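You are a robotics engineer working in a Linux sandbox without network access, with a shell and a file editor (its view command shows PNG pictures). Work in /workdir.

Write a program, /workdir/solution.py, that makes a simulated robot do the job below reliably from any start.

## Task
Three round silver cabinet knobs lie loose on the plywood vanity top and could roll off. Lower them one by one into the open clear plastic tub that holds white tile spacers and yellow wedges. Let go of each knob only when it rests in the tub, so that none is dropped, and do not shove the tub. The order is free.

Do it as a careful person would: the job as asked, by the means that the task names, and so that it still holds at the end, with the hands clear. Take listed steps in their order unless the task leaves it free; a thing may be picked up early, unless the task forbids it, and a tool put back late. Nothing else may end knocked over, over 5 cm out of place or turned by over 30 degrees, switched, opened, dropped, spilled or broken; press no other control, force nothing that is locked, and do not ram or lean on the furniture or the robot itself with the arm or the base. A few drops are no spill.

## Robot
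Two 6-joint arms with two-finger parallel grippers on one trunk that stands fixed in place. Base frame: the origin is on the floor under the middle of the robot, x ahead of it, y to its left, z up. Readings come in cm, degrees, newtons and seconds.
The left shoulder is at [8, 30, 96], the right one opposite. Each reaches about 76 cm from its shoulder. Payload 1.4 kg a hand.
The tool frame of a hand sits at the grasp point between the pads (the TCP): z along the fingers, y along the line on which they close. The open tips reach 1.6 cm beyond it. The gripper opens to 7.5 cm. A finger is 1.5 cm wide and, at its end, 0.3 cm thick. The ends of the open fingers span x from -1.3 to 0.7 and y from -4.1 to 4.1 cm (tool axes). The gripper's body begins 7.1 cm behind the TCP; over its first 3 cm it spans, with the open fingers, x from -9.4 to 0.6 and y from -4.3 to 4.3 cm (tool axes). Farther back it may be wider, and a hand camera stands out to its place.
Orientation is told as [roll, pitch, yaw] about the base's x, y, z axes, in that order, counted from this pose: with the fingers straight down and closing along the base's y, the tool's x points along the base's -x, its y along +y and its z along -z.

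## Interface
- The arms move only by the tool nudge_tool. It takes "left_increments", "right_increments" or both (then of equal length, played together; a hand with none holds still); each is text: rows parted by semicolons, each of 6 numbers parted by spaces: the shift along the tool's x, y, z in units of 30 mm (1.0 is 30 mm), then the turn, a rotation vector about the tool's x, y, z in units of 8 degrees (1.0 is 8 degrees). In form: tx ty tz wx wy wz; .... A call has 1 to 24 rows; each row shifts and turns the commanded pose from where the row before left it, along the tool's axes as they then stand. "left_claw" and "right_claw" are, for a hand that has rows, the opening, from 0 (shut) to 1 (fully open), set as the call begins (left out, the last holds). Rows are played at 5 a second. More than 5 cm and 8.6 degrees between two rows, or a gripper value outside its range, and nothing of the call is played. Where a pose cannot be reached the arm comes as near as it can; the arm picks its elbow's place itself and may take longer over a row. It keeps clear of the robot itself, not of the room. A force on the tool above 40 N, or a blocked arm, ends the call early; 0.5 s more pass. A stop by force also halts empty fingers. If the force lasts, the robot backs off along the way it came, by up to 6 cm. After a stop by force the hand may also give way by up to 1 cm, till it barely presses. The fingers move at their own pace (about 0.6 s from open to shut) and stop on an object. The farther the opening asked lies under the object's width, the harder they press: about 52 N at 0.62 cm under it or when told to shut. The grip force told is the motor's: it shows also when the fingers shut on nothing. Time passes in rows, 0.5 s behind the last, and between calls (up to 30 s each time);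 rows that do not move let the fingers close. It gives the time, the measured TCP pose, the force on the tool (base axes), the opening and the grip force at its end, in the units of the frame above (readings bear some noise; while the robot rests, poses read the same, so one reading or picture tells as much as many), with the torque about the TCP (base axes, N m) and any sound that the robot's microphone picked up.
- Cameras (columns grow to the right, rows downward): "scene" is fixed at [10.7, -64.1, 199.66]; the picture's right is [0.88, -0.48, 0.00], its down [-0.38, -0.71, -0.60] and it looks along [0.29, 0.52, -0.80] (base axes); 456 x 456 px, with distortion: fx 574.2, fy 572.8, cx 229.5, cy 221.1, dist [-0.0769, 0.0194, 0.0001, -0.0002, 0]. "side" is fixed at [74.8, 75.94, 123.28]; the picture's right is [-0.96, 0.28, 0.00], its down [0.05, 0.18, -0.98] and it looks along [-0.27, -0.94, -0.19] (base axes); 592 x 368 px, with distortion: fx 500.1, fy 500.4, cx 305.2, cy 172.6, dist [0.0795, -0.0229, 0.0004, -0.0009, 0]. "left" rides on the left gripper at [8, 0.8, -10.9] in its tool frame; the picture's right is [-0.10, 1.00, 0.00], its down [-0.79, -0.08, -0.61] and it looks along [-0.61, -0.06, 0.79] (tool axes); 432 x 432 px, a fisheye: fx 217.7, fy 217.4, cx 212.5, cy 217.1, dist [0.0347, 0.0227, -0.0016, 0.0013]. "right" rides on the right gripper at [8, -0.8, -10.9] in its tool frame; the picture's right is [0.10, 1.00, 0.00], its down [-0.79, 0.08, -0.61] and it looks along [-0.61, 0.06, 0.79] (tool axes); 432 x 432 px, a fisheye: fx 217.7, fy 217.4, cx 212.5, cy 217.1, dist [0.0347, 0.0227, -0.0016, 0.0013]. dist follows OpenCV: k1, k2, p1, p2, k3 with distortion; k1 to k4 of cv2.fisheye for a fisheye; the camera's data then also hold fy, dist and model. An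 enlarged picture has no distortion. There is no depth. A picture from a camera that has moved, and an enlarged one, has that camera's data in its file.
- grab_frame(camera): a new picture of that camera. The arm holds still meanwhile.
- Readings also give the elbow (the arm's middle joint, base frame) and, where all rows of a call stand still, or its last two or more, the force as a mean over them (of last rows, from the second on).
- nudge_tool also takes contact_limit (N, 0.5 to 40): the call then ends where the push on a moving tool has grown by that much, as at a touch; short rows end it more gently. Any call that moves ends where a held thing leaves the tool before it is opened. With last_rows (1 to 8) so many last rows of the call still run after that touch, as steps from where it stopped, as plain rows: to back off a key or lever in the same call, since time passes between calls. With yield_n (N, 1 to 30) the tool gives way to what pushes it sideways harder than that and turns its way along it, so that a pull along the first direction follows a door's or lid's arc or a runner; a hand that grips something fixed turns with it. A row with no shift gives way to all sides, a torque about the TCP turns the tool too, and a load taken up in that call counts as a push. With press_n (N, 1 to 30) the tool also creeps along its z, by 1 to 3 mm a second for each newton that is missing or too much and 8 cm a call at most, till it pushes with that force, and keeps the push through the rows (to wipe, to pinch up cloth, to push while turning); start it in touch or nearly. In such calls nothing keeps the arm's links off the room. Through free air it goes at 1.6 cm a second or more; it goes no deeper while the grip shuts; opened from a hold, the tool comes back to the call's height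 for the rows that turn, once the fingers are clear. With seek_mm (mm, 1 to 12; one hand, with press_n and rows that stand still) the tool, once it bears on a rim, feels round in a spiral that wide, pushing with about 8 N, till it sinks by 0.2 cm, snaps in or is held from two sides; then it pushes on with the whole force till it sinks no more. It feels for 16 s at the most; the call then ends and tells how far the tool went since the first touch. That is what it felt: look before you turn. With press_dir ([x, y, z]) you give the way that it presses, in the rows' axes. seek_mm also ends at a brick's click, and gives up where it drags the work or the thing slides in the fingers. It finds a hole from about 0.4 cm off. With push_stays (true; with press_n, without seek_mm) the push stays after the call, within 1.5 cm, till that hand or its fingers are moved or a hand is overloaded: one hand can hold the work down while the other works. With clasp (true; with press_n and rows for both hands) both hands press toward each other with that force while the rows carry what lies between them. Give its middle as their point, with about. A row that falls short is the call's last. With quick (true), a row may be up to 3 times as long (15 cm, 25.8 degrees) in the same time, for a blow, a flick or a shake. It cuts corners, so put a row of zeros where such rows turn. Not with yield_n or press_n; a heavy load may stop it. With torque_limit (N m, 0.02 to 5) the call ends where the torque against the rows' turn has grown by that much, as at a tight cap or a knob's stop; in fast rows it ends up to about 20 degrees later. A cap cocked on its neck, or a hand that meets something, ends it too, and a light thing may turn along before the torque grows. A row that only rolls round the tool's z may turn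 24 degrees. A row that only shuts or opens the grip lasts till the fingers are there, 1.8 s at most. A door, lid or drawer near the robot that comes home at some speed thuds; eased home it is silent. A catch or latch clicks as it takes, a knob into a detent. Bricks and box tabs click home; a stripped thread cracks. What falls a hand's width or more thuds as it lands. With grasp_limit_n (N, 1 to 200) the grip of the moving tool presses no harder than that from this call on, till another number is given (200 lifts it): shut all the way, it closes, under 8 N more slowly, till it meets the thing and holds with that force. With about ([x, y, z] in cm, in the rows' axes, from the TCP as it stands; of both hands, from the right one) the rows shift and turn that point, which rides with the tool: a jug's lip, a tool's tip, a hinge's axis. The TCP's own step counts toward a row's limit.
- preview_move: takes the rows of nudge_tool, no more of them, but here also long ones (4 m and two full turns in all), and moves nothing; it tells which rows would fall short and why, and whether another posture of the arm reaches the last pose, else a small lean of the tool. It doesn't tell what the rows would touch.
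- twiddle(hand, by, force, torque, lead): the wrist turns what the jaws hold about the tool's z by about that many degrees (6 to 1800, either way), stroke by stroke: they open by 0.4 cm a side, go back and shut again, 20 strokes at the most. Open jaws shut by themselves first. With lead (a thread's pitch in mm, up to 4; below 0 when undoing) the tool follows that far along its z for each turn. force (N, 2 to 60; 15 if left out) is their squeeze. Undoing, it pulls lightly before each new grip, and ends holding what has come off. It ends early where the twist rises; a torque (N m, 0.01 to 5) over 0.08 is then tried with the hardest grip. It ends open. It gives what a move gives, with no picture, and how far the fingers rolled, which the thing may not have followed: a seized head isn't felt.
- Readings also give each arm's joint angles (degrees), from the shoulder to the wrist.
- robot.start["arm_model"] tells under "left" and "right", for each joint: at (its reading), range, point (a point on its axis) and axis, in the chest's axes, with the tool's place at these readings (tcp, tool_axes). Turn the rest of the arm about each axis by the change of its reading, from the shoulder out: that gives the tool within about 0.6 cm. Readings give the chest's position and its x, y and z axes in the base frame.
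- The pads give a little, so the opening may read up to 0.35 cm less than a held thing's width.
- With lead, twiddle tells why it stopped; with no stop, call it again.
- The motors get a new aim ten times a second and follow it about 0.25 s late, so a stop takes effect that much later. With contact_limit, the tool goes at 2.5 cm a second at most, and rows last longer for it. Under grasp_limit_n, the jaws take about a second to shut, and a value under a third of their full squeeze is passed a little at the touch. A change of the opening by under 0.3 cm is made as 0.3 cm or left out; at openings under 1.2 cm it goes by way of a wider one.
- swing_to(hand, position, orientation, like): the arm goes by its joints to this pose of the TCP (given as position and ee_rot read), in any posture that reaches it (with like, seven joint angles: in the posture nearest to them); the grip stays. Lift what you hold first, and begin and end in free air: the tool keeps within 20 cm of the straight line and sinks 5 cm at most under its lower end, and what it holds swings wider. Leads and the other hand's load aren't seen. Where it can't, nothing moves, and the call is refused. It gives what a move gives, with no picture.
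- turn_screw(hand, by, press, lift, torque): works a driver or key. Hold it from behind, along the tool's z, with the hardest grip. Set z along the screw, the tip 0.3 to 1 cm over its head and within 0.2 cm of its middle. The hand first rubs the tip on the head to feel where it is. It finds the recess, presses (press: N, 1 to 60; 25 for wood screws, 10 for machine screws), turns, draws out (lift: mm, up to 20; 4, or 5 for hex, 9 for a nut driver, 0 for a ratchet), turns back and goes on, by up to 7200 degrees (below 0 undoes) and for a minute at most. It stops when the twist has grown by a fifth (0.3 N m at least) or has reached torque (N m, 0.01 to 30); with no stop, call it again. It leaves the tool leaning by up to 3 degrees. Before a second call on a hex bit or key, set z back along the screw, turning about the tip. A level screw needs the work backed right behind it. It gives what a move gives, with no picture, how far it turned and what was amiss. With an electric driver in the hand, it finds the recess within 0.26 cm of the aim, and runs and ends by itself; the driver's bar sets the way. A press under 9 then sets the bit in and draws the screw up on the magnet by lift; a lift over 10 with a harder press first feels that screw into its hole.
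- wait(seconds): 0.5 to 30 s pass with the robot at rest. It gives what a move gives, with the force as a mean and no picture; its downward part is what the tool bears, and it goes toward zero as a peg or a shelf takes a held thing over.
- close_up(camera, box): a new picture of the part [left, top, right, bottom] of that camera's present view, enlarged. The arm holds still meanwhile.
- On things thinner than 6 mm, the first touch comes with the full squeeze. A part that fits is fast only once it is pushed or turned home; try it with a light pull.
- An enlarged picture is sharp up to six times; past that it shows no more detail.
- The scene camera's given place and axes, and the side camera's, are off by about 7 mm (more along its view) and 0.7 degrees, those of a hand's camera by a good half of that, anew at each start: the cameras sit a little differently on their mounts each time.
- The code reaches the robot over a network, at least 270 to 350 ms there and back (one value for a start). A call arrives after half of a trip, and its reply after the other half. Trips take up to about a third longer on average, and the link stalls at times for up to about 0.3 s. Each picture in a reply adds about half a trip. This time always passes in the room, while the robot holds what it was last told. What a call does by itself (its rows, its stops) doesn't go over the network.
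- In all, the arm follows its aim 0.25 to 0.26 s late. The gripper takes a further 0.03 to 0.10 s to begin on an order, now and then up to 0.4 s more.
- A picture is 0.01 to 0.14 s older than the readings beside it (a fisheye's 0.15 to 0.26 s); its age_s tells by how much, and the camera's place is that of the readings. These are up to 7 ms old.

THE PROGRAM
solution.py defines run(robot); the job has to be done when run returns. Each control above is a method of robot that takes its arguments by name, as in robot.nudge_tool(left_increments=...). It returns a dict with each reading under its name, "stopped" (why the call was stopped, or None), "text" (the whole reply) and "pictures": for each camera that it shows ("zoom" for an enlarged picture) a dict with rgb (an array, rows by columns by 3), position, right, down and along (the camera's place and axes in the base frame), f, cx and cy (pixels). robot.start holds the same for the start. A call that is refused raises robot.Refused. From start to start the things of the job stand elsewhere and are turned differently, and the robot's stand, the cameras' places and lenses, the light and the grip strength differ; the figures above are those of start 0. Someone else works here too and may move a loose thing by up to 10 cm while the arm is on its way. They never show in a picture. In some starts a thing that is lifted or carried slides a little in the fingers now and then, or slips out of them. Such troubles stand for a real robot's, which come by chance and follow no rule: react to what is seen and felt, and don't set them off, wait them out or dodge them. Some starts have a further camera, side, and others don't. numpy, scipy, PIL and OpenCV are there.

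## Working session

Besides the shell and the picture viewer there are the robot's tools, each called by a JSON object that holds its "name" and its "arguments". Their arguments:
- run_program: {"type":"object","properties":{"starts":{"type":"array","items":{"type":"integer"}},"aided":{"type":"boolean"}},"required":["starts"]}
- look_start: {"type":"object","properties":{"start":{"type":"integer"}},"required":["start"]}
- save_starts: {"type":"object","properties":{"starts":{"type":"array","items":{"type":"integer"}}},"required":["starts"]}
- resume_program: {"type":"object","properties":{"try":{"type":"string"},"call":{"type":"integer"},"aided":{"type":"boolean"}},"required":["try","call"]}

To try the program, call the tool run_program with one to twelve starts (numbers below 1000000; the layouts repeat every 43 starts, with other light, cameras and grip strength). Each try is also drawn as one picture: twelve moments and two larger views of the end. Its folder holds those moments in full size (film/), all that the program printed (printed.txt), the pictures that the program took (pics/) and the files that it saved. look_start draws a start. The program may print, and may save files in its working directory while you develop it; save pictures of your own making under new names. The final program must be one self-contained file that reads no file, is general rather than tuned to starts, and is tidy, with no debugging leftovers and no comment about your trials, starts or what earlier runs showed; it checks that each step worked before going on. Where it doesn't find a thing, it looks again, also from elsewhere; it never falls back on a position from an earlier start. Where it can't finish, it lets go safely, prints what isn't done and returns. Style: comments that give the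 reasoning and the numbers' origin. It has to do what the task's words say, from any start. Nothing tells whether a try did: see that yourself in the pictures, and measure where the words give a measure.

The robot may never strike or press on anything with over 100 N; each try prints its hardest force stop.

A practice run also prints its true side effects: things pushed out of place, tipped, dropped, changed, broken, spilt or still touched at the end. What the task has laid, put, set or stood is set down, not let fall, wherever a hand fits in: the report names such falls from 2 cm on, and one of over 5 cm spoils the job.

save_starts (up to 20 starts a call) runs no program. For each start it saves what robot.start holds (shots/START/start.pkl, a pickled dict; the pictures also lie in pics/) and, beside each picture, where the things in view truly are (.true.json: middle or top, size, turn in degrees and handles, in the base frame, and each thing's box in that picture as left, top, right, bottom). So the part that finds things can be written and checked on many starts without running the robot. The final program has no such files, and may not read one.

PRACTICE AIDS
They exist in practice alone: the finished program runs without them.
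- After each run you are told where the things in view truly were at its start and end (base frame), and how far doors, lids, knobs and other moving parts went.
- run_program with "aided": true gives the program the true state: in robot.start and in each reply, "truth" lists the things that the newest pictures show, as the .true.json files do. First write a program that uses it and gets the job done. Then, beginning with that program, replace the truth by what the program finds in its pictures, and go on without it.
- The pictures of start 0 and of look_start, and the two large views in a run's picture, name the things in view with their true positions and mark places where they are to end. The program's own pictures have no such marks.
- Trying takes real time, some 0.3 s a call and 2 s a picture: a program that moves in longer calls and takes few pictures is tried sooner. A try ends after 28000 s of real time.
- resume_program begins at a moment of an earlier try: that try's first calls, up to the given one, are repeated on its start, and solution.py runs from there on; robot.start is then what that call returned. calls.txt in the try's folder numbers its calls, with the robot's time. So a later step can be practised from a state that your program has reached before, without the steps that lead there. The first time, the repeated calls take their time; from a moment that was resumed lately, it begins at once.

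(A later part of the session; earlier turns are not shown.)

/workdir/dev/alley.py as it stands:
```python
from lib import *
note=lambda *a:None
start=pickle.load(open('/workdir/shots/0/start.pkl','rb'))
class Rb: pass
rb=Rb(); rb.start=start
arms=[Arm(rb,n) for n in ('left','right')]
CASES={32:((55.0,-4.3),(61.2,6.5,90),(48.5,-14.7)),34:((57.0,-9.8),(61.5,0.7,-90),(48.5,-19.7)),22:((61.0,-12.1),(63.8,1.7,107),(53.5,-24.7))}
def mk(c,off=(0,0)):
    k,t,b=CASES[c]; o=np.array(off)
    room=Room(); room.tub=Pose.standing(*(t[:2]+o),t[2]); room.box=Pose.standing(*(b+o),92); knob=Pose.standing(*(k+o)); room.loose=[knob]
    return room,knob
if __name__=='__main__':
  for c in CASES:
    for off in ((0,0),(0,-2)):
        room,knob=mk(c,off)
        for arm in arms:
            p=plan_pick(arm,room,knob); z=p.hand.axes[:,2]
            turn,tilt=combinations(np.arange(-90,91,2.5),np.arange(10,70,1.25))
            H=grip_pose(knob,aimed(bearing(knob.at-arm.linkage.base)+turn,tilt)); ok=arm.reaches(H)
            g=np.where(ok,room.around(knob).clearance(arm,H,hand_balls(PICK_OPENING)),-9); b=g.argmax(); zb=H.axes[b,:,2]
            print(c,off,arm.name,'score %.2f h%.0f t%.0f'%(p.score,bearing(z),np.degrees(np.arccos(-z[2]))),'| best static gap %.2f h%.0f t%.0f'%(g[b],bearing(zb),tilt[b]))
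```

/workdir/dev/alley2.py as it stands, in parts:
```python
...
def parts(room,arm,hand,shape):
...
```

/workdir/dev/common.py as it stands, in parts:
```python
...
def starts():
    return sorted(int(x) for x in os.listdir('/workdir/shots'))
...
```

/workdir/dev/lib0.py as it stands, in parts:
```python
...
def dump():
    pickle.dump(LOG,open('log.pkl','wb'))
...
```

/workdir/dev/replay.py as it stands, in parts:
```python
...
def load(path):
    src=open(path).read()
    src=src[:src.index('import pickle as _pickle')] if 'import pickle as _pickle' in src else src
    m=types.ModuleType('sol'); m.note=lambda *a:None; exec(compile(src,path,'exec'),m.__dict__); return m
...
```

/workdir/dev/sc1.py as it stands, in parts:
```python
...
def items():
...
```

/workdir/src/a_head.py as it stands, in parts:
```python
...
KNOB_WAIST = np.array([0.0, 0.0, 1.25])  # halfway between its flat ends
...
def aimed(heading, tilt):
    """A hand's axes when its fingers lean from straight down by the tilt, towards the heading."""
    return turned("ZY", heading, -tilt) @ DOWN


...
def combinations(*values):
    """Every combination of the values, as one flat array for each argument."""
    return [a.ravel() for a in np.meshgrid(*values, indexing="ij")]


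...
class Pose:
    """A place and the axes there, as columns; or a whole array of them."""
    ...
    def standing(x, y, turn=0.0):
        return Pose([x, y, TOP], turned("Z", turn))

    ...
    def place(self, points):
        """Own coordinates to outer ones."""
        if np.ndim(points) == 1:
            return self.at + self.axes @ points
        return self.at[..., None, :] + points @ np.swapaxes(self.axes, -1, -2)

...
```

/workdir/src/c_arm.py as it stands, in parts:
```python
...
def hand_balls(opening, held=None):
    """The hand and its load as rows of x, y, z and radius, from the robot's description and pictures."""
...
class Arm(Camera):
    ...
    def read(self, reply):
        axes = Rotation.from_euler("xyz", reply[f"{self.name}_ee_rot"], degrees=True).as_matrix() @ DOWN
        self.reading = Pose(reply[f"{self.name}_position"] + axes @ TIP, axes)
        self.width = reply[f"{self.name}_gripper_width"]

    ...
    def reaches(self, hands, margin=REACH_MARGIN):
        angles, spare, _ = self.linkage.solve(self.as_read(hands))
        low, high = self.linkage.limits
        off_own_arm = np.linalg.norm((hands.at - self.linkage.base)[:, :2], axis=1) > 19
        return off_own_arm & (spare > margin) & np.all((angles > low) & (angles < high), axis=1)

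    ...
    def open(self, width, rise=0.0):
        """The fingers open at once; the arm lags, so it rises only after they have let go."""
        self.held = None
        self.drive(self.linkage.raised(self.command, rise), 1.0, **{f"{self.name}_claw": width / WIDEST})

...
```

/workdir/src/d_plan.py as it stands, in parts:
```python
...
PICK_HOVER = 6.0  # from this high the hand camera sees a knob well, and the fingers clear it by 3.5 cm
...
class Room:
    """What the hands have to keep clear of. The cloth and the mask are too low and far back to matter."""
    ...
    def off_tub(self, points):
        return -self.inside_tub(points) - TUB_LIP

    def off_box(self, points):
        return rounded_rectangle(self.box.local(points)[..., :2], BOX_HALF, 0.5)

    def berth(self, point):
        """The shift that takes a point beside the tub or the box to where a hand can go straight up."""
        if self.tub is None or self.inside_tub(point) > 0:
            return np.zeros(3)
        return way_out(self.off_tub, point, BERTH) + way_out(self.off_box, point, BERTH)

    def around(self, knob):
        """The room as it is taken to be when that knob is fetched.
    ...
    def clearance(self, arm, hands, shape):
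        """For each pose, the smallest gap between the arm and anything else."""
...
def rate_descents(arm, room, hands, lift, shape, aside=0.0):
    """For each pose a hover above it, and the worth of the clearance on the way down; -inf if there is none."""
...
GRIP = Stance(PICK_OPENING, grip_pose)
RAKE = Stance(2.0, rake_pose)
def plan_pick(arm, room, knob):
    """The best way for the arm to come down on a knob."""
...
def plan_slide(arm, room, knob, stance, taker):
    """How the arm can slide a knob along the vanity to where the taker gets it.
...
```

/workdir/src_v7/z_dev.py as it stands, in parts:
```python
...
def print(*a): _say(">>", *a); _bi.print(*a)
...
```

```bash
cd /workdir; sed -i 's/\btrials\b/matches/g; s/\btrial\b/ranged/g' src/b_vision.py; ./mk.sh final; sed -n 326,344p solution.py; awk 'length>120' solution.py; rm -rf src_v8; cp -r src src_v8; cp solution.py final_v8.py
```

```text
1740 ../solution.py
    def search(self, poses, reach, ranges=(1.0,)):
        """The poses, best first, each slid across the view by up to reach and tried at several ranges."""
        eye = self.view.pose.at
        scale = self.view.scale(poses[0].place(self.middle))
        edges = Edges(self.image, max(1.0, 0.06 * scale), self.weak)
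        steps = np.arange(-reach * scale, reach * scale, max(1.0, 0.07 * scale))
        shifts = np.stack(combinations(steps, steps), axis=-1)

        def slid(pose, share):
            middle = eye + share * (pose.place(self.middle) - eye)
            ranged = pose.moved(middle - pose.place(self.middle))
            _, pixels, normals = self.drawn(ranged)
            scores = self.agreement(edges, pixels + shifts[:, None], normals).mean(axis=1)
            ray = self.view.rays(self.view.project(middle) + shifts[scores.argmax()])
            return ranged.moved(eye + ray * np.linalg.norm(middle - eye) - middle), scores.max()

        matches = [max((slid(pose, share) for share in ranges), key=by_score) for pose in poses]
        return [pose for pose, _ in sorted(matches, key=by_score, reverse=True)]
```

{"name": "run_program", "arguments": {"starts": [37,38,39,40,41,42]}}

```text
start 37: the program ran to its end; ended at 269 s after 175 calls; force stops 0; side effects: none; picture: runs/067_start37/film.png
truly, at the start (base frame, cm): cabinet knob middle [46.3, 15.0, 90.8], turned -177.0 degrees; clear plastic tub middle [63.9, -4.1, 93.5], turned 79.0 degrees; cabinet knob middle [48.3, 1.6, 90.8], turned -47.0 degrees; cabinet knob middle [63.9, 13.8, 90.8], turned -60.0 degrees; construction screw middle [50.9, -19.5, 90.4], turned -88.0 degrees; construction screw middle [50.9, -19.5, 91.2], turned 92.0 degrees; construction screw middle [50.9, -19.5, 92.0], turned -88.0 degrees; construction screw middle [52.0, -20.1, 90.4], turned 92.0 degrees; construction screw middle [50.9, -19.5, 92.8], turned 91.0 degrees; construction screw middle [52.0, -20.1, 91.2], turned -88.0 degrees; construction screw middle [52.0, -20.1, 92.0], turned 92.0 degrees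; construction screw middle [50.9, -19.5, 93.6], turned -88.0 degrees; construction screw middle [52.0, -20.1, 92.8], turned -88.0 degrees; construction screw middle [52.0, -20.1, 93.6], turned 91.0 degrees; construction screw middle [53.0, -19.4, 90.4], turned -89.0 degrees; construction screw middle [53.0, -19.4, 91.2], turned 92.0 degrees
truly, at the end (base frame, cm): cabinet knob middle [64.8, -1.3, 93.8], turned 180.0 degrees; clear plastic tub middle [63.9, -4.1, 93.5], turned 79.0 degrees; cabinet knob middle [63.9, -4.9, 93.4], turned -91.0 degrees; cabinet knob middle [67.7, -4.0, 93.7], turned -54.0 degrees
truly, parts that move: screw box lid turns from 0 (shut) to 168 (open) degrees: -0 at the start, -0 to -0 on the way, -0 at the end
3 of 3 knobs were set down in the tub.

start 38: the program ran to its end; ended at 209 s after 138 calls; force stops 0; side effects: none; picture: runs/067_start38/film.png
truly, at the start (base frame, cm): cabinet knob middle [49.0, 2.7, 90.8], turned -171.0 degrees; clear plastic tub middle [61.7, 2.3, 93.5], turned 169.0 degrees; cabinet knob middle [56.1, -13.3, 90.8], turned 58.0 degrees; cabinet knob middle [42.4, 3.5, 90.8], turned -148.0 degrees; construction screw middle [45.9, -19.5, 90.4], turned -88.0 degrees; construction screw middle [45.9, -19.5, 91.2], turned 92.0 degrees; construction screw middle [45.9, -19.5, 92.0], turned -88.0 degrees; construction screw middle [45.9, -19.5, 92.8], turned 91.0 degrees; construction screw middle [47.0, -20.1, 90.4], turned 92.0 degrees; construction screw middle [45.9, -19.5, 93.6], turned -88.0 degrees; construction screw middle [47.0, -20.1, 91.2], turned -88.0 degrees; construction screw middle [47.0, -20.1, 92.0], turned 92.0 degrees; construction screw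 middle [47.0, -20.1, 92.8], turned -88.0 degrees; construction screw middle [47.0, -20.1, 93.6], turned 91.0 degrees; construction screw middle [48.0, -19.4, 90.4], turned -89.0 degrees; construction screw middle [48.0, -19.4, 91.2], turned 92.0 degrees
truly, at the end (base frame, cm): cabinet knob middle [64.1, -0.5, 93.9], turned -173.0 degrees; clear plastic tub middle [61.7, 2.3, 93.5], turned 169.0 degrees; cabinet knob middle [56.1, -13.3, 90.8], turned 58.0 degrees; cabinet knob middle [62.8, 2.8, 93.7], turned -127.0 degrees; construction screw middle [45.9, -19.5, 93.6], turned -88.0 degrees; bit holder middle [48.6, -21.5, 94.7], turned -88.0 degrees; construction screw middle [47.0, -20.1, 93.6], turned 91.0 degrees; screw box middle [48.5, -19.7, 98.0], turned -88.0 degrees; construction screw middle [48.0, -19.4, 93.6], turned -89.0 degrees; construction screw middle [48.0, -19.4, 92.0], turned -88.0 degrees; construction screw middle [49.0, -20.0, 93.6], turned 92.0 degrees; construction screw middle [49.0, -20.0, 92.8], turned -88.0 degrees; construction screw middle [48.0, -19.4, 90.4], turned -89.0 degrees; screw box lid middle [48.5, -19.7, 107.3], turned to -0.0 degrees (shut 0.0, open 168.0); construction screw middle [50.0, -19.3, 93.6], turned -88.0 degrees; construction screw middle [50.0, -19.3, 92.8], turned 92.0 degrees
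truly, parts that move: screw box lid turns from 0 (shut) to 168 (open) degrees: -0 at the start, -0 to -0 on the way, -0 at the end
2 of 3 knobs were set down in the tub.
Not done: a knob is still on the vanity, at x 58, y -14.

start 39: the program ran to its end; ended at 284 s after 168 calls; force stops 0; side effects: none; picture: runs/067_start39/film.png
truly, at the start (base frame, cm): cabinet knob middle [41.8, 4.5, 90.8], turned 84.0 degrees; clear plastic tub middle [60.7, -2.9, 93.5], turned 6.0 degrees; cabinet knob middle [48.7, -3.2, 90.8], turned 31.0 degrees; cabinet knob middle [43.5, 12.4, 90.8], turned -41.0 degrees; construction screw middle [45.9, -19.5, 90.4], turned -88.0 degrees; construction screw middle [45.9, -19.5, 91.2], turned 92.0 degrees; construction screw middle [45.9, -19.5, 92.0], turned -88.0 degrees; construction screw middle [45.9, -19.5, 92.8], turned 91.0 degrees; construction screw middle [47.0, -20.1, 90.4], turned 92.0 degrees; construction screw middle [45.9, -19.5, 93.6], turned -88.0 degrees; construction screw middle [47.0, -20.1, 91.2], turned -88.0 degrees; construction screw middle [47.0, -20.1, 92.0], turned 92.0 degrees; construction screw middle [47.0, -20.1, 92.8], turned -88.0 degrees; construction screw middle [47.0, -20.1, 93.6], turned 91.0 degrees; construction screw middle [48.0, -19.4, 90.4], turned -89.0 degrees; construction screw middle [48.0, -19.4, 91.2], turned 92.0 degrees
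truly, at the end (base frame, cm): cabinet knob middle [63.8, -2.8, 93.9], turned 55.0 degrees; clear plastic tub middle [60.7, -2.9, 93.5], turned 6.0 degrees; cabinet knob middle [61.3, -5.4, 93.6], turned 15.0 degrees; cabinet knob middle [60.7, -1.4, 93.7], turned -85.0 degrees; construction screw middle [45.9, -19.5, 93.6], turned -88.0 degrees; construction screw middle [45.9, -19.5, 92.8], turned 91.0 degrees; construction screw middle [45.9, -19.5, 92.0], turned -88.0 degrees; construction screw middle [47.0, -20.1, 93.6], turned 91.0 degrees; construction screw middle [45.9, -19.5, 91.2], turned 92.0 degrees; bit holder middle [48.6, -21.5, 94.7], turned -88.0 degrees; construction screw middle [47.0, -20.1, 92.8], turned -88.0 degrees; construction screw middle [45.9, -19.5, 90.4], turned -88.0 degrees; construction screw middle [47.0, -20.1, 92.0], turned 92.0 degrees; construction screw middle [47.0, -20.1, 91.2], turned -88.0 degrees; construction screw middle [47.0, -20.1, 90.4], turned 92.0 degrees; screw box middle [48.5, -19.7, 98.0], turned -88.0 degrees
truly, parts that move: screw box lid turns from 0 (shut) to 168 (open) degrees: -0 at the start, -0 to -0 on the way, -0 at the end
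3 of 3 knobs were set down in the tub.

start 40: the program ran to its end; ended at 327 s after 190 calls; force stops 0; side effects: none; picture: runs/067_start40/film.png
truly, at the start (base frame, cm): cabinet knob middle [52.1, 11.6, 90.8], turned 132.0 degrees; clear plastic tub middle [59.5, -7.2, 93.5], turned -56.0 degrees; cabinet knob middle [42.9, -7.4, 90.8], turned 116.0 degrees; cabinet knob middle [41.4, 9.7, 90.8], turned 97.0 degrees; construction screw middle [45.9, -24.5, 90.4], turned -88.0 degrees; construction screw middle [45.9, -24.5, 91.2], turned 92.0 degrees; construction screw middle [45.9, -24.5, 92.0], turned -88.0 degrees; construction screw middle [45.9, -24.5, 92.8], turned 91.0 degrees; construction screw middle [47.0, -25.1, 90.4], turned 92.0 degrees; construction screw middle [45.9, -24.5, 93.6], turned -88.0 degrees; construction screw middle [47.0, -25.1, 91.2], turned -88.0 degrees; construction screw middle [47.0, -25.1, 92.0], turned 92.0 degrees; construction screw middle [47.0, -25.1, 92.8], turned -88.0 degrees; construction screw middle [47.0, -25.1, 93.6], turned 91.0 degrees; construction screw middle [48.0, -24.4, 90.4], turned -89.0 degrees; construction screw middle [48.0, -24.4, 91.2], turned 92.0 degrees
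truly, at the end (base frame, cm): cabinet knob middle [58.6, -7.4, 93.7], turned 123.0 degrees; clear plastic tub middle [59.5, -7.2, 93.5], turned -56.0 degrees; cabinet knob middle [61.8, -5.0, 93.6], turned 166.0 degrees; cabinet knob middle [61.4, -10.2, 93.9], turned 80.0 degrees; construction screw middle [45.9, -24.5, 93.6], turned -88.0 degrees; construction screw middle [45.9, -24.5, 92.8], turned 91.0 degrees; construction screw middle [45.9, -24.5, 92.0], turned -88.0 degrees; construction screw middle [45.9, -24.5, 91.2], turned 92.0 degrees; construction screw middle [47.0, -25.1, 93.6], turned 91.0 degrees; construction screw middle [45.9, -24.5, 90.4], turned -88.0 degrees; construction screw middle [47.0, -25.1, 92.8], turned -88.0 degrees; construction screw middle [47.0, -25.1, 92.0], turned 92.0 degrees; bit holder middle [48.6, -26.5, 94.7], turned -88.0 degrees; construction screw middle [47.0, -25.1, 91.2], turned -88.0 degrees; construction screw middle [47.0, -25.1, 90.4], turned 92.0 degrees; construction screw middle [48.0, -24.4, 93.6], turned -89.0 degrees
truly, parts that move: screw box lid turns from 0 (shut) to 168 (open) degrees: -0 at the start, -0 to -0 on the way, -0 at the end
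Setback: the knob is not where it was.
3 of 3 knobs were set down in the tub.

start 41: the program ran to its end; ended at 272 s after 177 calls; force stops 0; side effects: none; picture: runs/067_start41/film.png
truly, at the start (base frame, cm): cabinet knob middle [48.1, 15.3, 90.8], turned -21.0 degrees; clear plastic tub middle [61.6, 3.9, 93.5], turned -80.0 degrees; cabinet knob middle [47.1, -4.7, 90.8], turned -27.0 degrees; cabinet knob middle [48.5, 6.4, 90.8], turned -86.0 degrees; construction screw middle [45.9, -19.5, 90.4], turned -88.0 degrees; construction screw middle [45.9, -19.5, 91.2], turned 92.0 degrees; construction screw middle [45.9, -19.5, 92.0], turned -88.0 degrees; construction screw middle [45.9, -19.5, 92.8], turned 91.0 degrees; construction screw middle [47.0, -20.1, 90.4], turned 92.0 degrees; construction screw middle [45.9, -19.5, 93.6], turned -88.0 degrees; construction screw middle [47.0, -20.1, 91.2], turned -88.0 degrees; construction screw middle [47.0, -20.1, 92.0], turned 92.0 degrees; construction screw middle [47.0, -20.1, 92.8], turned -88.0 degrees; construction screw middle [47.0, -20.1, 93.6], turned 91.0 degrees; construction screw middle [48.0, -19.4, 90.4], turned -89.0 degrees; construction screw middle [48.0, -19.4, 91.2], turned 92.0 degrees
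truly, at the end (base frame, cm): cabinet knob middle [61.5, 4.9, 93.4], turned 8.0 degrees; clear plastic tub middle [61.6, 3.9, 93.5], turned -80.0 degrees; cabinet knob middle [63.6, 6.9, 93.8], turned -29.0 degrees; cabinet knob middle [62.0, 1.0, 93.9], turned -141.0 degrees; construction screw middle [45.9, -19.5, 93.6], turned -88.0 degrees; construction screw middle [45.9, -19.5, 92.8], turned 91.0 degrees; construction screw middle [45.9, -19.5, 92.0], turned -88.0 degrees; construction screw middle [47.0, -20.1, 93.6], turned 91.0 degrees; bit holder middle [48.6, -21.5, 94.7], turned -88.0 degrees; construction screw middle [47.0, -20.1, 92.8], turned -88.0 degrees; construction screw middle [45.9, -19.5, 90.4], turned -88.0 degrees; construction screw middle [47.0, -20.1, 90.4], turned 92.0 degrees; screw box middle [48.5, -19.7, 98.0], turned -88.0 degrees; construction screw middle [48.0, -19.4, 93.6], turned -89.0 degrees; construction screw middle [48.0, -19.4, 92.8], turned 92.0 degrees; construction screw middle [48.0, -19.4, 92.0], turned -88.0 degrees
truly, parts that move: screw box lid turns from 0 (shut) to 168 (open) degrees: -0 at the start, -0 to -0 on the way, -0 at the end
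3 of 3 knobs were set down in the tub.

start 42: the program ran to its end; ended at 428 s after 284 calls; force stops 0; side effects: none; picture: runs/067_start42/film.png
truly, at the start (base frame, cm): cabinet knob middle [55.4, 15.9, 90.8], turned -111.0 degrees; clear plastic tub middle [66.3, -15.4, 93.5], turned 9.0 degrees; cabinet knob middle [54.3, -19.2, 90.8], turned -55.0 degrees; cabinet knob middle [54.6, -9.2, 90.8], turned 58.0 degrees; construction screw middle [50.9, -34.5, 90.4], turned -88.0 degrees; construction screw middle [50.9, -34.5, 91.2], turned 92.0 degrees; construction screw middle [50.9, -34.5, 92.0], turned -88.0 degrees; construction screw middle [50.9, -34.5, 92.8], turned 91.0 degrees; construction screw middle [50.9, -34.5, 93.6], turned -88.0 degrees; construction screw middle [52.0, -35.1, 92.8], turned -88.0 degrees; construction screw middle [52.0, -35.1, 93.6], turned 91.0 degrees; bit holder middle [53.6, -36.5, 94.7], turned -88.0 degrees; screw box middle [53.5, -34.7, 98.0], turned -88.0 degrees; construction screw middle [55.0, -34.3, 93.6], turned -88.0 degrees; screw box lid middle [53.5, -34.7, 107.3], turned to -0.0 degrees (shut 0.0, open 168.0); tile spacer middle [62.7, -20.7, 91.2], turned 2.0 degrees
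truly, at the end (base frame, cm): cabinet knob middle [66.0, -13.2, 93.5], turned -149.0 degrees; clear plastic tub middle [66.3, -15.4, 93.5], turned 9.0 degrees; cabinet knob middle [69.1, -15.2, 93.9], turned -54.0 degrees; cabinet knob middle [66.9, -17.8, 93.6], turned 69.0 degrees; construction screw middle [50.9, -34.5, 93.6], turned -88.0 degrees; construction screw middle [50.9, -34.5, 92.8], turned 91.0 degrees; construction screw middle [50.9, -34.5, 92.0], turned -88.0 degrees; construction screw middle [50.9, -34.5, 91.2], turned 92.0 degrees; construction screw middle [50.9, -34.5, 90.4], turned -88.0 degrees; construction screw middle [52.0, -35.1, 93.6], turned 91.0 degrees; construction screw middle [52.0, -35.1, 92.8], turned -88.0 degrees; construction screw middle [52.0, -35.1, 92.0], turned 92.0 degrees; construction screw middle [52.0, -35.1, 91.2], turned -88.0 degrees; construction screw middle [52.0, -35.1, 90.4], turned 92.0 degrees; bit holder middle [53.6, -36.5, 94.7], turned -88.0 degrees; construction screw middle [53.0, -34.4, 93.6], turned -89.0 degrees
truly, parts that move: screw box lid turns from 0 (shut) to 168 (open) degrees: -0 at the start, -0 to -0 on the way, -0 at the end; left chest top drawer slides from 0 (shut) to 412 (open) mm: 0 at the start, 0 to 0 on the way, 0 at the end
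Setback: the grip was too poor to carry the knob.
3 of 3 knobs were set down in the tub.
```

View /workdir/runs/067_start38/film.png

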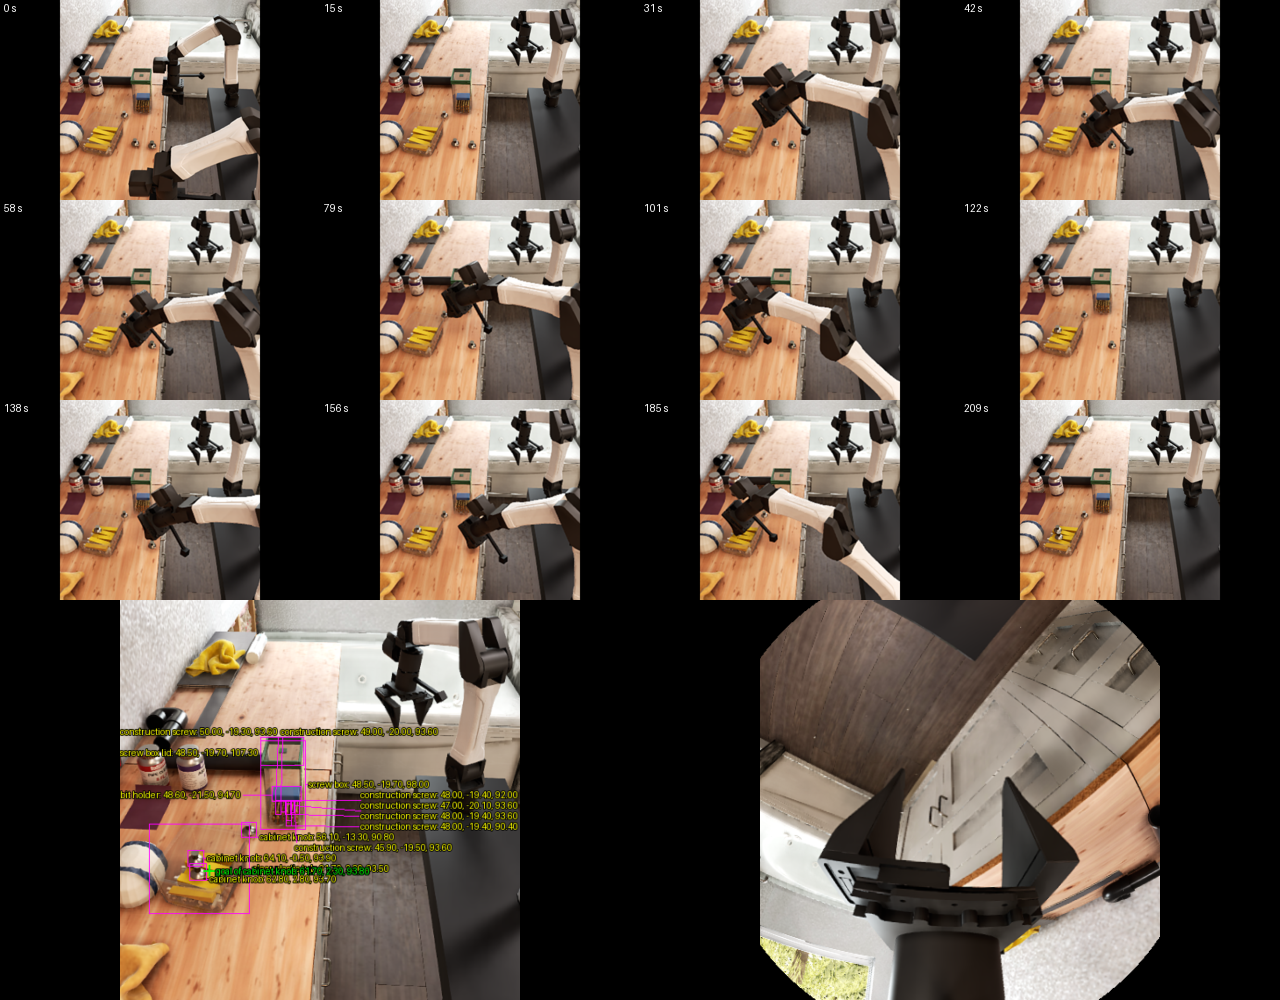

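```bash
cd /workdir; ls dev; cat dev/alley3.py 2>/dev/null || cat dev/alley.py; ls shots | tr '\n' ' '
```

```text
a1.py
a2.py
a3.py
a4.py
a5.py
a6.py
a7.py
a8.py
a9.py
alley.py
alley2.py
alley3.py
alley4.py
alley5.py
alley6.py
base0.py
boxes.pkl
c1.py
c2.pkl
c2.py
c3.py
c4.pkl
c4.py
c5.py
c6.pkl
c6.py
calls.py
cand.py
common.py
contents.pkl
dist.py
e1.py
e2.py
e3.py
e30.py
e31.py
e32.py
e33.py
e4.py
e40.py
e41.py
e42.py
e43.py
e44.py
e5.py
e50.py
e51.py
e52.py
e6.py
e80.py
e81.py
e82.py
ed.py
exp_grip.py
exp_run.py
fin.py
g1.py
geo.py
grab_ts.py
hr.py
jl.py
kin.py
lib.py
lib0.py
m1.py
m2.py
m3.py
m4.py
mkexp.py
mktub.py
nb.py
nb2.py
nb3.py
osc.py
ov.py
p0.py
peek.py
phys.py
picreplay.py
pl.sh
probe.py
rel.py
rel2.py
replay.py
sc1.pkl
sc1.py
sc2.py
sc3.py
show.py
sp.py
st.py
st1.py
sup.py
t0.py
t1.py
t10.py
t11.py
t12.py
t13.py
t14.py
t15.py
t16.py
t17.py
t18.py
t19.py
t2.py
t20.py
t3.py
t32.py
t4.py
t5.py
t6.py
t7.py
t8.py
t9.py
t_kin.py
tb1.py
tb2.pkl
tb2.py
tb3.py
tb4.py
tb5.py
tb6.pkl
tb6.py
tb7.py
tb8.py
tb9.pkl
tb9.py
td.py
td2.py
td3.py
td4.py
td5.py
tp.py
ts_collect.py
ts_eval.py
ts_var.py
tubset.pkl
u1.py
u2.py
vis0.py
vis1.py
w1.py
wt.py
x1.py
x2.py
x3.py
x4.py
x5.py
x6.py
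x7.py
x8.py
x9.py
y1.py
y2.py
y3.py
from alley import *
room,knob=mk(34)
print('y\\x ',' '.join('%5d'%x for x in range(45,66,2)))
for y in np.arange(-8.8,-16,-1.0):
    row=[]
    for x in range(45,66,2):
        k=Pose.standing(x,y); room.loose=[k]
        if room.off_box(k.at)<1.6 or room.off_tub(k.at)<0.3: row.append('    #'); continue
        s=[plan_pick(a,room,k).score for a in arms]
        row.append('%4.1f%s'%(max(s),'LR'[int(np.argmax(s))]) if np.isfinite(max(s)) else '    .')
    print('%5.1f'%y,' '.join(row))
for c in (32,34):
    room,knob=mk(c); rm=room.around(knob)
    for op,up in ((4.6,0),(3.9,0.8),(3.6,1.2),(3.3,1.6),(3.0,2.0),(2.4,1.6)):
      out=[]
      for arm in arms:
        turn,tilt=combinations(np.arange(-90,91,3.75),np.arange(10,70,2.5))
        ax=aimed(bearing(knob.at-arm.linkage.base)+turn,tilt)
        H=Pose(np.tile(knob.at+up*UP,(len(ax),1)),ax); ok=arm.reaches(H)
        g=np.where(ok,rm.clearance(arm,H,hand_balls(op)),-9); b=g.argmax()
        out.append('%s gap %.2f h%.0f t%.0f'%(arm.name,g[b],bearing(ax[b,:,2]),tilt[b]))
      print(c,op,up,*out)
0 1 10 11 12 13 14 15 16 17 18 19 2 20 21 22 23 24 25 3 4 5 6 7 8 9 
```

```bash
cd /workdir; cat dev/alley.py; cat dev/alley6.py; cat dev/common.py | head -40
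```

```text
from lib import *
note=lambda *a:None
start=pickle.load(open('/workdir/shots/0/start.pkl','rb'))
class Rb: pass
rb=Rb(); rb.start=start
arms=[Arm(rb,n) for n in ('left','right')]
CASES={32:((55.0,-4.3),(61.2,6.5,90),(48.5,-14.7)),34:((57.0,-9.8),(61.5,0.7,-90),(48.5,-19.7)),22:((61.0,-12.1),(63.8,1.7,107),(53.5,-24.7))}
def mk(c,off=(0,0)):
    k,t,b=CASES[c]; o=np.array(off)
    room=Room(); room.tub=Pose.standing(*(t[:2]+o),t[2]); room.box=Pose.standing(*(b+o),92); knob=Pose.standing(*(k+o)); room.loose=[knob]
    return room,knob
if __name__=='__main__':
  for c in CASES:
    for off in ((0,0),(0,-2)):
        room,knob=mk(c,off)
        for arm in arms:
            p=plan_pick(arm,room,knob); z=p.hand.axes[:,2]
            turn,tilt=combinations(np.arange(-90,91,2.5),np.arange(10,70,1.25))
            H=grip_pose(knob,aimed(bearing(knob.at-arm.linkage.base)+turn,tilt)); ok=arm.reaches(H)
            g=np.where(ok,room.around(knob).clearance(arm,H,hand_balls(PICK_OPENING)),-9); b=g.argmax(); zb=H.axes[b,:,2]
            print(c,off,arm.name,'score %.2f h%.0f t%.0f'%(p.score,bearing(z),np.degrees(np.arccos(-z[2]))),'| best static gap %.2f h%.0f t%.0f'%(g[b],bearing(zb),tilt[b]))
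from alley import *
exec(open('alley2.py').read().split('for c in')[0].split('\n',1)[1])
for c,st in ((34,RAKE),(32,GRIP),(32,RAKE)):
  room,knob=mk(c); rm=room.around(knob)
  for arm in arms:
    h,t=combinations(np.arange(-45,20,2.5),np.arange(20,61,2.5))
    H=st.pose(knob,aimed(h,t)); aside=room.berth(knob.place(KNOB_WAIST))
    hov,g=rate_descents(arm,rm,H,PICK_HOVER,hand_balls(st.opening),aside)
    b=g.argmax(); print(c,st.opening,arm.name,'worth %.2f h%.1f t%.1f'%(g[b],h[b],t[b]),aside)
    for s in (0,0.3,0.65,1): print('   ',s,*parts(rm,arm,H[b].towards(hov[b],s),hand_balls(st.opening)))
    if st is RAKE:
      for n in (1,2,3): print('   stroke',n,*parts(rm,arm,H[b].moved(-3*n*heading_of(H.axes[b])),hand_balls(st.opening)))
import pickle, json, glob, os, numpy as np, cv2
def load(s):
    d=pickle.load(open(f'/workdir/shots/{s}/start.pkl','rb'))
    th={}
    for f in sorted(glob.glob(f'/workdir/shots/{s}/pics/*.true.json')):
        cam=f.split('_')[-1].split('.')[0]
        th[cam]=json.load(open(f))['things']
    return d,th
def starts():
    return sorted(int(x) for x in os.listdir('/workdir/shots'))
def save(name,im): cv2.imwrite('/workdir/v/'+name,cv2.cvtColor(im,cv2.COLOR_RGB2BGR))
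def tile(ims,n):
    h=max(i.shape[0] for i in ims); w=max(i.shape[1] for i in ims)
    rows=(len(ims)+n-1)//n
    o=np.zeros((rows*h,n*w,3),np.uint8)
    for k,i in enumerate(ims): o[k//n*h:k//n*h+i.shape[0],k%n*w:k%n*w+i.shape[1]]=i
    return o
```

{"name": "save_starts", "arguments": {"starts": [26,27,28,29,30,31,32,33,34,35,36,37,38,39,40,41,42]}}

```text
shots/26: start.pkl, pics/000_scene.true.json, pics/000_right.true.json, pics/000_left.true.json, pics/000_side.true.json
shots/27: start.pkl, pics/000_scene.true.json, pics/000_right.true.json, pics/000_left.true.json, pics/000_side.true.json
shots/28: start.pkl, pics/000_scene.true.json, pics/000_right.true.json, pics/000_left.true.json, pics/000_side.true.json
shots/29: start.pkl, pics/000_scene.true.json, pics/000_right.true.json, pics/000_left.true.json, pics/000_side.true.json
shots/30: start.pkl, pics/000_scene.true.json, pics/000_right.true.json, pics/000_left.true.json, pics/000_side.true.json
shots/31: start.pkl, pics/000_scene.true.json, pics/000_right.true.json, pics/000_left.true.json, pics/000_side.true.json
shots/32: start.pkl, pics/000_scene.true.json, pics/000_right.true.json, pics/000_left.true.json, pics/000_side.true.json
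shots/33: start.pkl, pics/000_scene.true.json, pics/000_right.true.json, pics/000_left.true.json, pics/000_side.true.json
shots/34: start.pkl, pics/000_scene.true.json, pics/000_right.true.json, pics/000_left.true.json, pics/000_side.true.json
shots/35: start.pkl, pics/000_scene.true.json, pics/000_right.true.json, pics/000_left.true.json, pics/000_side.true.json
shots/36: start.pkl, pics/000_scene.true.json, pics/000_right.true.json, pics/000_left.true.json, pics/000_side.true.json
shots/37: start.pkl, pics/000_scene.true.json, pics/000_right.true.json, pics/000_left.true.json, pics/000_side.true.json
shots/38: start.pkl, pics/000_scene.true.json, pics/000_right.true.json, pics/000_left.true.json, pics/000_side.true.json
shots/39: start.pkl, pics/000_scene.true.json, pics/000_right.true.json, pics/000_left.true.json, pics/000_side.true.json
shots/40: start.pkl, pics/000_scene.true.json, pics/000_right.true.json, pics/000_left.true.json, pics/000_side.true.json
shots/41: start.pkl, pics/000_scene.true.json, pics/000_right.true.json, pics/000_left.true.json, pics/000_side.true.json
shots/42: start.pkl, pics/000_scene.true.json, pics/000_right.true.json, pics/000_left.true.json, pics/000_side.true.json
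```

```bash
cd /workdir; cat dev/picreplay.py; cat dev/alley2.py; ls runs/067_start38/pics | head -20; cat > dev/al7.py <<'E'
from alley import *
exec(open('alley2.py').read().split('for c in')[0].split('\n',1)[1])
CASES[38]=((56.1,-13.3),(61.7,2.3,169),(48.5,-19.7))
for off in ((0,0),(1.5,-0.7)):
  room,knob=mk(38,off); rm=room.around(knob)
  for arm in arms:
    arm.offset=np.r_[off,0]
    for st in (GRIP,RAKE):
      h,t=combinations(np.arange(-90,120,2.5),np.arange(0,70,1.25))
      H=st.pose(knob,aimed(h,t)); ok=arm.reaches(H)
      g=np.where(ok,rm.clearance(arm,H,hand_balls(st.opening)),-9); b=g.argmax()
      print(off,arm.name,st.opening,'static gap %.2f h%.1f t%.1f'%(g[b],h[b],t[b]),*parts(rm,arm,H[b],hand_balls(st.opening)))
      hov,g=rate_descents(arm,rm,H,PICK_HOVER,hand_balls(st.opening),room.berth(knob.place(KNOB_WAIST))); b=g.argmax()
      print('    worth %.2f h%.1f t%.1f'%(g[b],h[b],t[b]),room.berth(knob.place(KNOB_WAIST)))
    print('   pick',plan_pick(arm,room,knob).score,[ (st.opening,tk.name,plan_slide(arm,room,knob,st,tk).score) for st in (GRIP,RAKE) for tk in arms])
E
cd dev; OMP_NUM_THREADS=1 python al7.py
```

```text
"""picreplay.py RUN drop,list fail,list [solution]: replay an unlogged run from its pictures alone"""
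import sys, glob, json, pickle, types, os, cv2, numpy as np, math
sys.path.insert(0,'/workdir/dev')
np.set_printoptions(precision=2, suppress=True, linewidth=200)
run=sys.argv[1]; drop={int(a) for a in sys.argv[2].split(',') if a}; fails=[float(a) for a in sys.argv[3].split(',') if a]
src=''.join(open(f).read() for f in sorted(glob.glob((sys.argv[4] if len(sys.argv)>4 else '/workdir/src_v6')+'/[a-e]_*.py')))
m=types.ModuleType('sol'); exec(compile(src,'sol','exec'),m.__dict__)
def fmt(a):
    if isinstance(a, m.Pose):
        z = a.axes[:, 2]
        if z[2] > 0.9: return "<%s yaw%.0f ax%s>" % (a.at, m.bearing(a.axes[:, 0]), np.degrees(z[:2]).round(1))
        return "<%s h%.0f t%.1f>" % (a.at, m.bearing(z), math.degrees(math.acos(np.clip(-z[2], -1, 1))))
    if isinstance(a, (float, np.floating)): return "%.2f" % a
    return str(a)
m.note=lambda *a: a[0] not in ('via',) and print(R.last,*map(fmt,a))
files=sorted(glob.glob('/workdir/runs/%s/pics/*.png'%run))
def pic(f):
    p=json.load(open(f[:-3]+'json')); p['rgb']=cv2.imread(f)[...,::-1].copy(); return p
start=pickle.load(open(glob.glob('/workdir/shots/0/start.pkl')[0],'rb')); start=dict(start)
start['pictures']={os.path.basename(f)[4:-4]:pic(f) for f in files if os.path.basename(f).startswith('000')}
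s=os.path.join('/workdir/shots',run.split('start')[1],'start.pkl')
if os.path.exists(s): start=pickle.load(open(s,'rb'))
queue=[f for f in files if int(os.path.basename(f)[:3]) not in drop|{0}]
class Stop(BaseException): pass
class Robot:
    class Refused(Exception): pass
    last=0
    def __init__(s): s.start=start
    def next(s,name):
        if not queue: raise Stop
        if queue[0].endswith('scene.png') and name!='scene': raise m.Setback('resync')
        f=queue.pop(0); s.last=int(os.path.basename(f)[:3]); assert f.endswith(name+'.png'),(f,name)
        return {'pictures':{name:pic(f)}}
    def grab_frame(s,camera): return s.next(camera)
    def close_up(s,camera,box):
        if camera=='scene' and sys._getframe(4).f_code.co_name=='stow': return None
        return s.next('zoom')
R=Robot()
def take(self,shot):
    p=shot(); self.reading=m.View(p).pose@self.told_mount.inverse(); self.command=self.reading
    return m.View(p,self.hand@self.mount)
m.Arm.take=take
def drive(self,command,step): self.command=self.reading=command
m.Arm.drive=drive
def opn(self,w): self.held=None; self.width=w
def shut(self,f): self.width=3.04
m.Arm.open=opn; m.Arm.shut=shut
def descend(self,arm,floor):
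    gap=m.lowest_point(arm.hand@arm.held)-floor; arm.shift(-gap*m.UP); print('DESCENDED',fmt(arm.hand),fmt(arm.hand@arm.held),'in tub',self.room.tub.local((arm.hand@arm.held).place(m.KNOB_MIDDLE)), 'stowed',[k.place(m.KNOB_MIDDLE) for k in self.room.stowed],'clear',self.room.clearance(arm,m.Pose.stack([arm.hand]),m.hand_balls(3.8,arm.held)))
    return fails.pop(0)
m.Job.descend=descend
cs=m.Job.choose_spot
def choose_spot(self,arm,barred):
    r=m.plan_drops(arm,self.room,arm.held,m.SPOTS).score; spot=cs(self,arm,barred)
    print('SPOT',spot,'offset',arm.offset)
    if len(self.room.stowed)==2: print(np.maximum(r,-9).reshape(11,13).round(1))
    return spot
m.Job.choose_spot=choose_spot
if os.environ.get('MULTI'):
    st=m.Job.sight_tub; mt=m.match_tub
    def match_tub(view,guesses,knobs,tilt):
        if len(guesses)==1:
            out=[]
            for dy in (-3.6,-2.4,-1.2,0,1.2,2.4,3.6):
                p,q=mt(view,[guesses[0].moved(guesses[0].axes[:,1]*dy)],knobs,tilt); out.append('%s %.2f'%(guesses[0].local(p.at).round(1),q))
            print('   MULTI',R.last,' | '.join(out))
        return mt(view,guesses,knobs,tilt)
    m.match_tub=match_tub
if os.environ.get('PADS'):
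    pads={int(a) for a in os.environ['PADS'].split(',')}
    m.on_pads=lambda k,slack=0: slack>0 or R.last in pads
job=m.Job(R)
oc=job.scene.close_up
job.scene.close_up=lambda p,r: None if sys._getframe(1).f_code.co_name=='stow' else oc(p,r)
try: job.run()
except Stop: pass
from alley import *
def parts(room,arm,hand,shape):
    P,r=arm.balls(Pose.stack([hand]),shape); out=[]
    for name in ('tub','box'):
        rm=copy.copy(room)
        if name=='tub': rm.box=room.box.moved(np.array([0,-100,0]))
        else: rm.tub=room.tub.moved(np.array([0,100,0]))
        gs=[]
        class A:
            def __init__(s,i): s.i=i
            def balls(s,h,sh): return P[:,s.i:s.i+1],r[s.i:s.i+1]
        gs=[rm.clearance(A(i),None,None)[0] for i in range(len(r))]
        i=int(np.argmin(gs)); out.append('%s %.2f at %s r%.1f'%(name,gs[i],hand.local(P[0,i]).round(1),r[i]))
    return out
for c in (32,34):
    room,knob=mk(c); rm=room.around(knob)
    for arm in arms:
      for op,up,rolls in ((4.6,0,[0]),(4.0,0,[0]),(2.8,1.5,[0]),(2.8,1.5,[-20,-10,0,10,20]),(0,0.5,[0]),(0,0.5,[-40,-20,0,20,40,60,90,-60,-90])):
        turn,tilt,roll=combinations(np.arange(-90,91,3.75),np.arange(10,70,2.5),rolls)
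        ax=aimed(bearing(knob.at-arm.linkage.base)+turn,tilt)@turned('Z',roll)
        H=Pose(np.tile(knob.at+up*UP,(len(ax),1)),ax); ok=arm.reaches(H)
        g=np.where(ok,rm.clearance(arm,H,hand_balls(op)),-9); b=g.argmax()
        print(c,arm.name,op,up,'gap %.2f h%.0f t%.0f roll %d'%(g[b],bearing(ax[b,:,2]),tilt[b],roll[b]),*parts(rm,arm,H[b],hand_balls(op)))
000_left.json
000_left.png
000_right.json
000_right.png
000_scene.json
000_scene.png
000_side.json
000_side.png
001_zoom.json
001_zoom.png
006_zoom.json
006_zoom.png
011_scene.json
011_scene.png
012_zoom.json
012_zoom.png
013_zoom.json
013_zoom.png
014_zoom.json
014_zoom.png
(0, 0) left 4.6 static gap -0.10 h-55.0 t52.5 tub -0.10 at [ -1.7   2.9 -10.2] r1.6 box 0.00 at [-9.7 -4.5 -7.2] r-0.0
    worth -inf h-90.0 t0.0 [0. 0. 0.]
(0, 0) left 2.0 static gap 0.00 h-70.0 t56.2 tub 0.00 at [ -0.1   4.3 -10.7] r0.0 box 0.46 at [  7.7  -0.8 -12.9] r1.6
    worth -inf h-90.0 t0.0 [0. 0. 0.]
   pick -inf [(4.6, 'left', -inf), (4.6, 'right', -inf), (2.0, 'left', -inf), (2.0, 'right', -inf)]
(0, 0) right 4.6 static gap -0.10 h-55.0 t52.5 tub -0.10 at [ -1.7   2.9 -10.2] r1.6 box 0.00 at [-9.7 -4.5 -7.2] r-0.0
    worth -inf h-90.0 t0.0 [0. 0. 0.]
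(0, 0) right 2.0 static gap 0.00 h-7.5 t25.0 tub 4.41 at [-0.1  4.3 -8.7] r0.0 box 0.00 at [ -0.1  -4.3 -10.7] r0.0
    worth -inf h-90.0 t0.0 [0. 0. 0.]
   pick -inf [(4.6, 'left', -inf), (4.6, 'right', -inf), (2.0, 'left', -inf), (2.0, 'right', -inf)]
(1.5, -0.7) left 4.6 static gap -0.10 h-55.0 t52.5 tub -0.10 at [ -1.7   2.9 -10.2] r1.6 box 0.00 at [-9.7 -4.5 -7.2] r-0.0
    worth -inf h-90.0 t0.0 [0. 0. 0.]
(1.5, -0.7) left 2.0 static gap 0.00 h-70.0 t56.2 tub 0.00 at [ -0.1   4.3 -10.7] r0.0 box 0.46 at [  7.7  -0.8 -12.9] r1.6
    worth -inf h-90.0 t0.0 [0. 0. 0.]
   pick -inf [(4.6, 'left', -inf), (4.6, 'right', -inf), (2.0, 'left', -inf), (2.0, 'right', -inf)]
(1.5, -0.7) right 4.6 static gap -0.10 h-55.0 t52.5 tub -0.10 at [ -1.7   2.9 -10.2] r1.6 box 0.00 at [-9.7 -4.5 -7.2] r-0.0
    worth -inf h-90.0 t0.0 [0. 0. 0.]
(1.5, -0.7) right 2.0 static gap 0.00 h-7.5 t25.0 tub 4.41 at [-0.1  4.3 -8.7] r0.0 box 0.00 at [ -0.1  -4.3 -10.7] r0.0
    worth -inf h-90.0 t0.0 [0. 0. 0.]
   pick -inf [(4.6, 'left', -inf), (4.6, 'right', -inf), (2.0, 'left', -inf), (2.0, 'right', -inf)]d_plan:108: RuntimeWarning: invalid value encountered in arccos
d_plan:108: RuntimeWarning: divide by zero encountered in divide
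a_head:59: RuntimeWarning: invalid value encountered in divide
```

```bash
cd /workdir/dev; cat > lay.py <<'E'
from lib import *
note=lambda *a:None
LAY={}
for s in starts():
    d,th=load(s); T={}
    K=[]
    for cam,things in th.items():
        for t in things:
            c=t.get('centre') or t.get('middle')
            if 'knob' in t['name'] and 'cabinet' in t['name']:
                if not any(np.linalg.norm(np.array(c)-k)<0.3 for k in K): K.append(np.array(c))
            if 'tub' in t['name'] and 'clear' in t['name']: T['tub']=(c[0],c[1],t['yaw'])
            if t['name']=='screw box': T['box']=(c[0],c[1])
            if t['name']=='bit holder': T.setdefault('box',(c[0]-0.1,c[1]+1.8))
    T['knobs']=K; LAY[s]=T
if __name__=='__main__':
  for s,T in LAY.items():
    room=Room(); room.tub=Pose.standing(*T['tub']); room.box=Pose.standing(*T['box'],92)
    print(s,'box',np.round(T['box'],1),'tub-box',(np.array(T['tub'][:2])-T['box']).round(1),T['tub'][2],'|',' '.join('(%.1f %.1f) b%.1f t%.1f'%(*(k[:2]-T['box']),room.off_box(k),room.off_tub(k)) for k in T['knobs']))
  pickle.dump(LAY,open('lay.pkl','wb'))
E
OMP_NUM_THREADS=1 python lay.py
```

```text
Traceback (most recent call last):
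  File "/workdir/dev/lay.py", line 18, in <module>
    room=Room(); room.tub=Pose.standing(*T['tub']); room.box=Pose.standing(*T['box'],92)
                                                                            ~^^^^^^^
KeyError: 'box'
```

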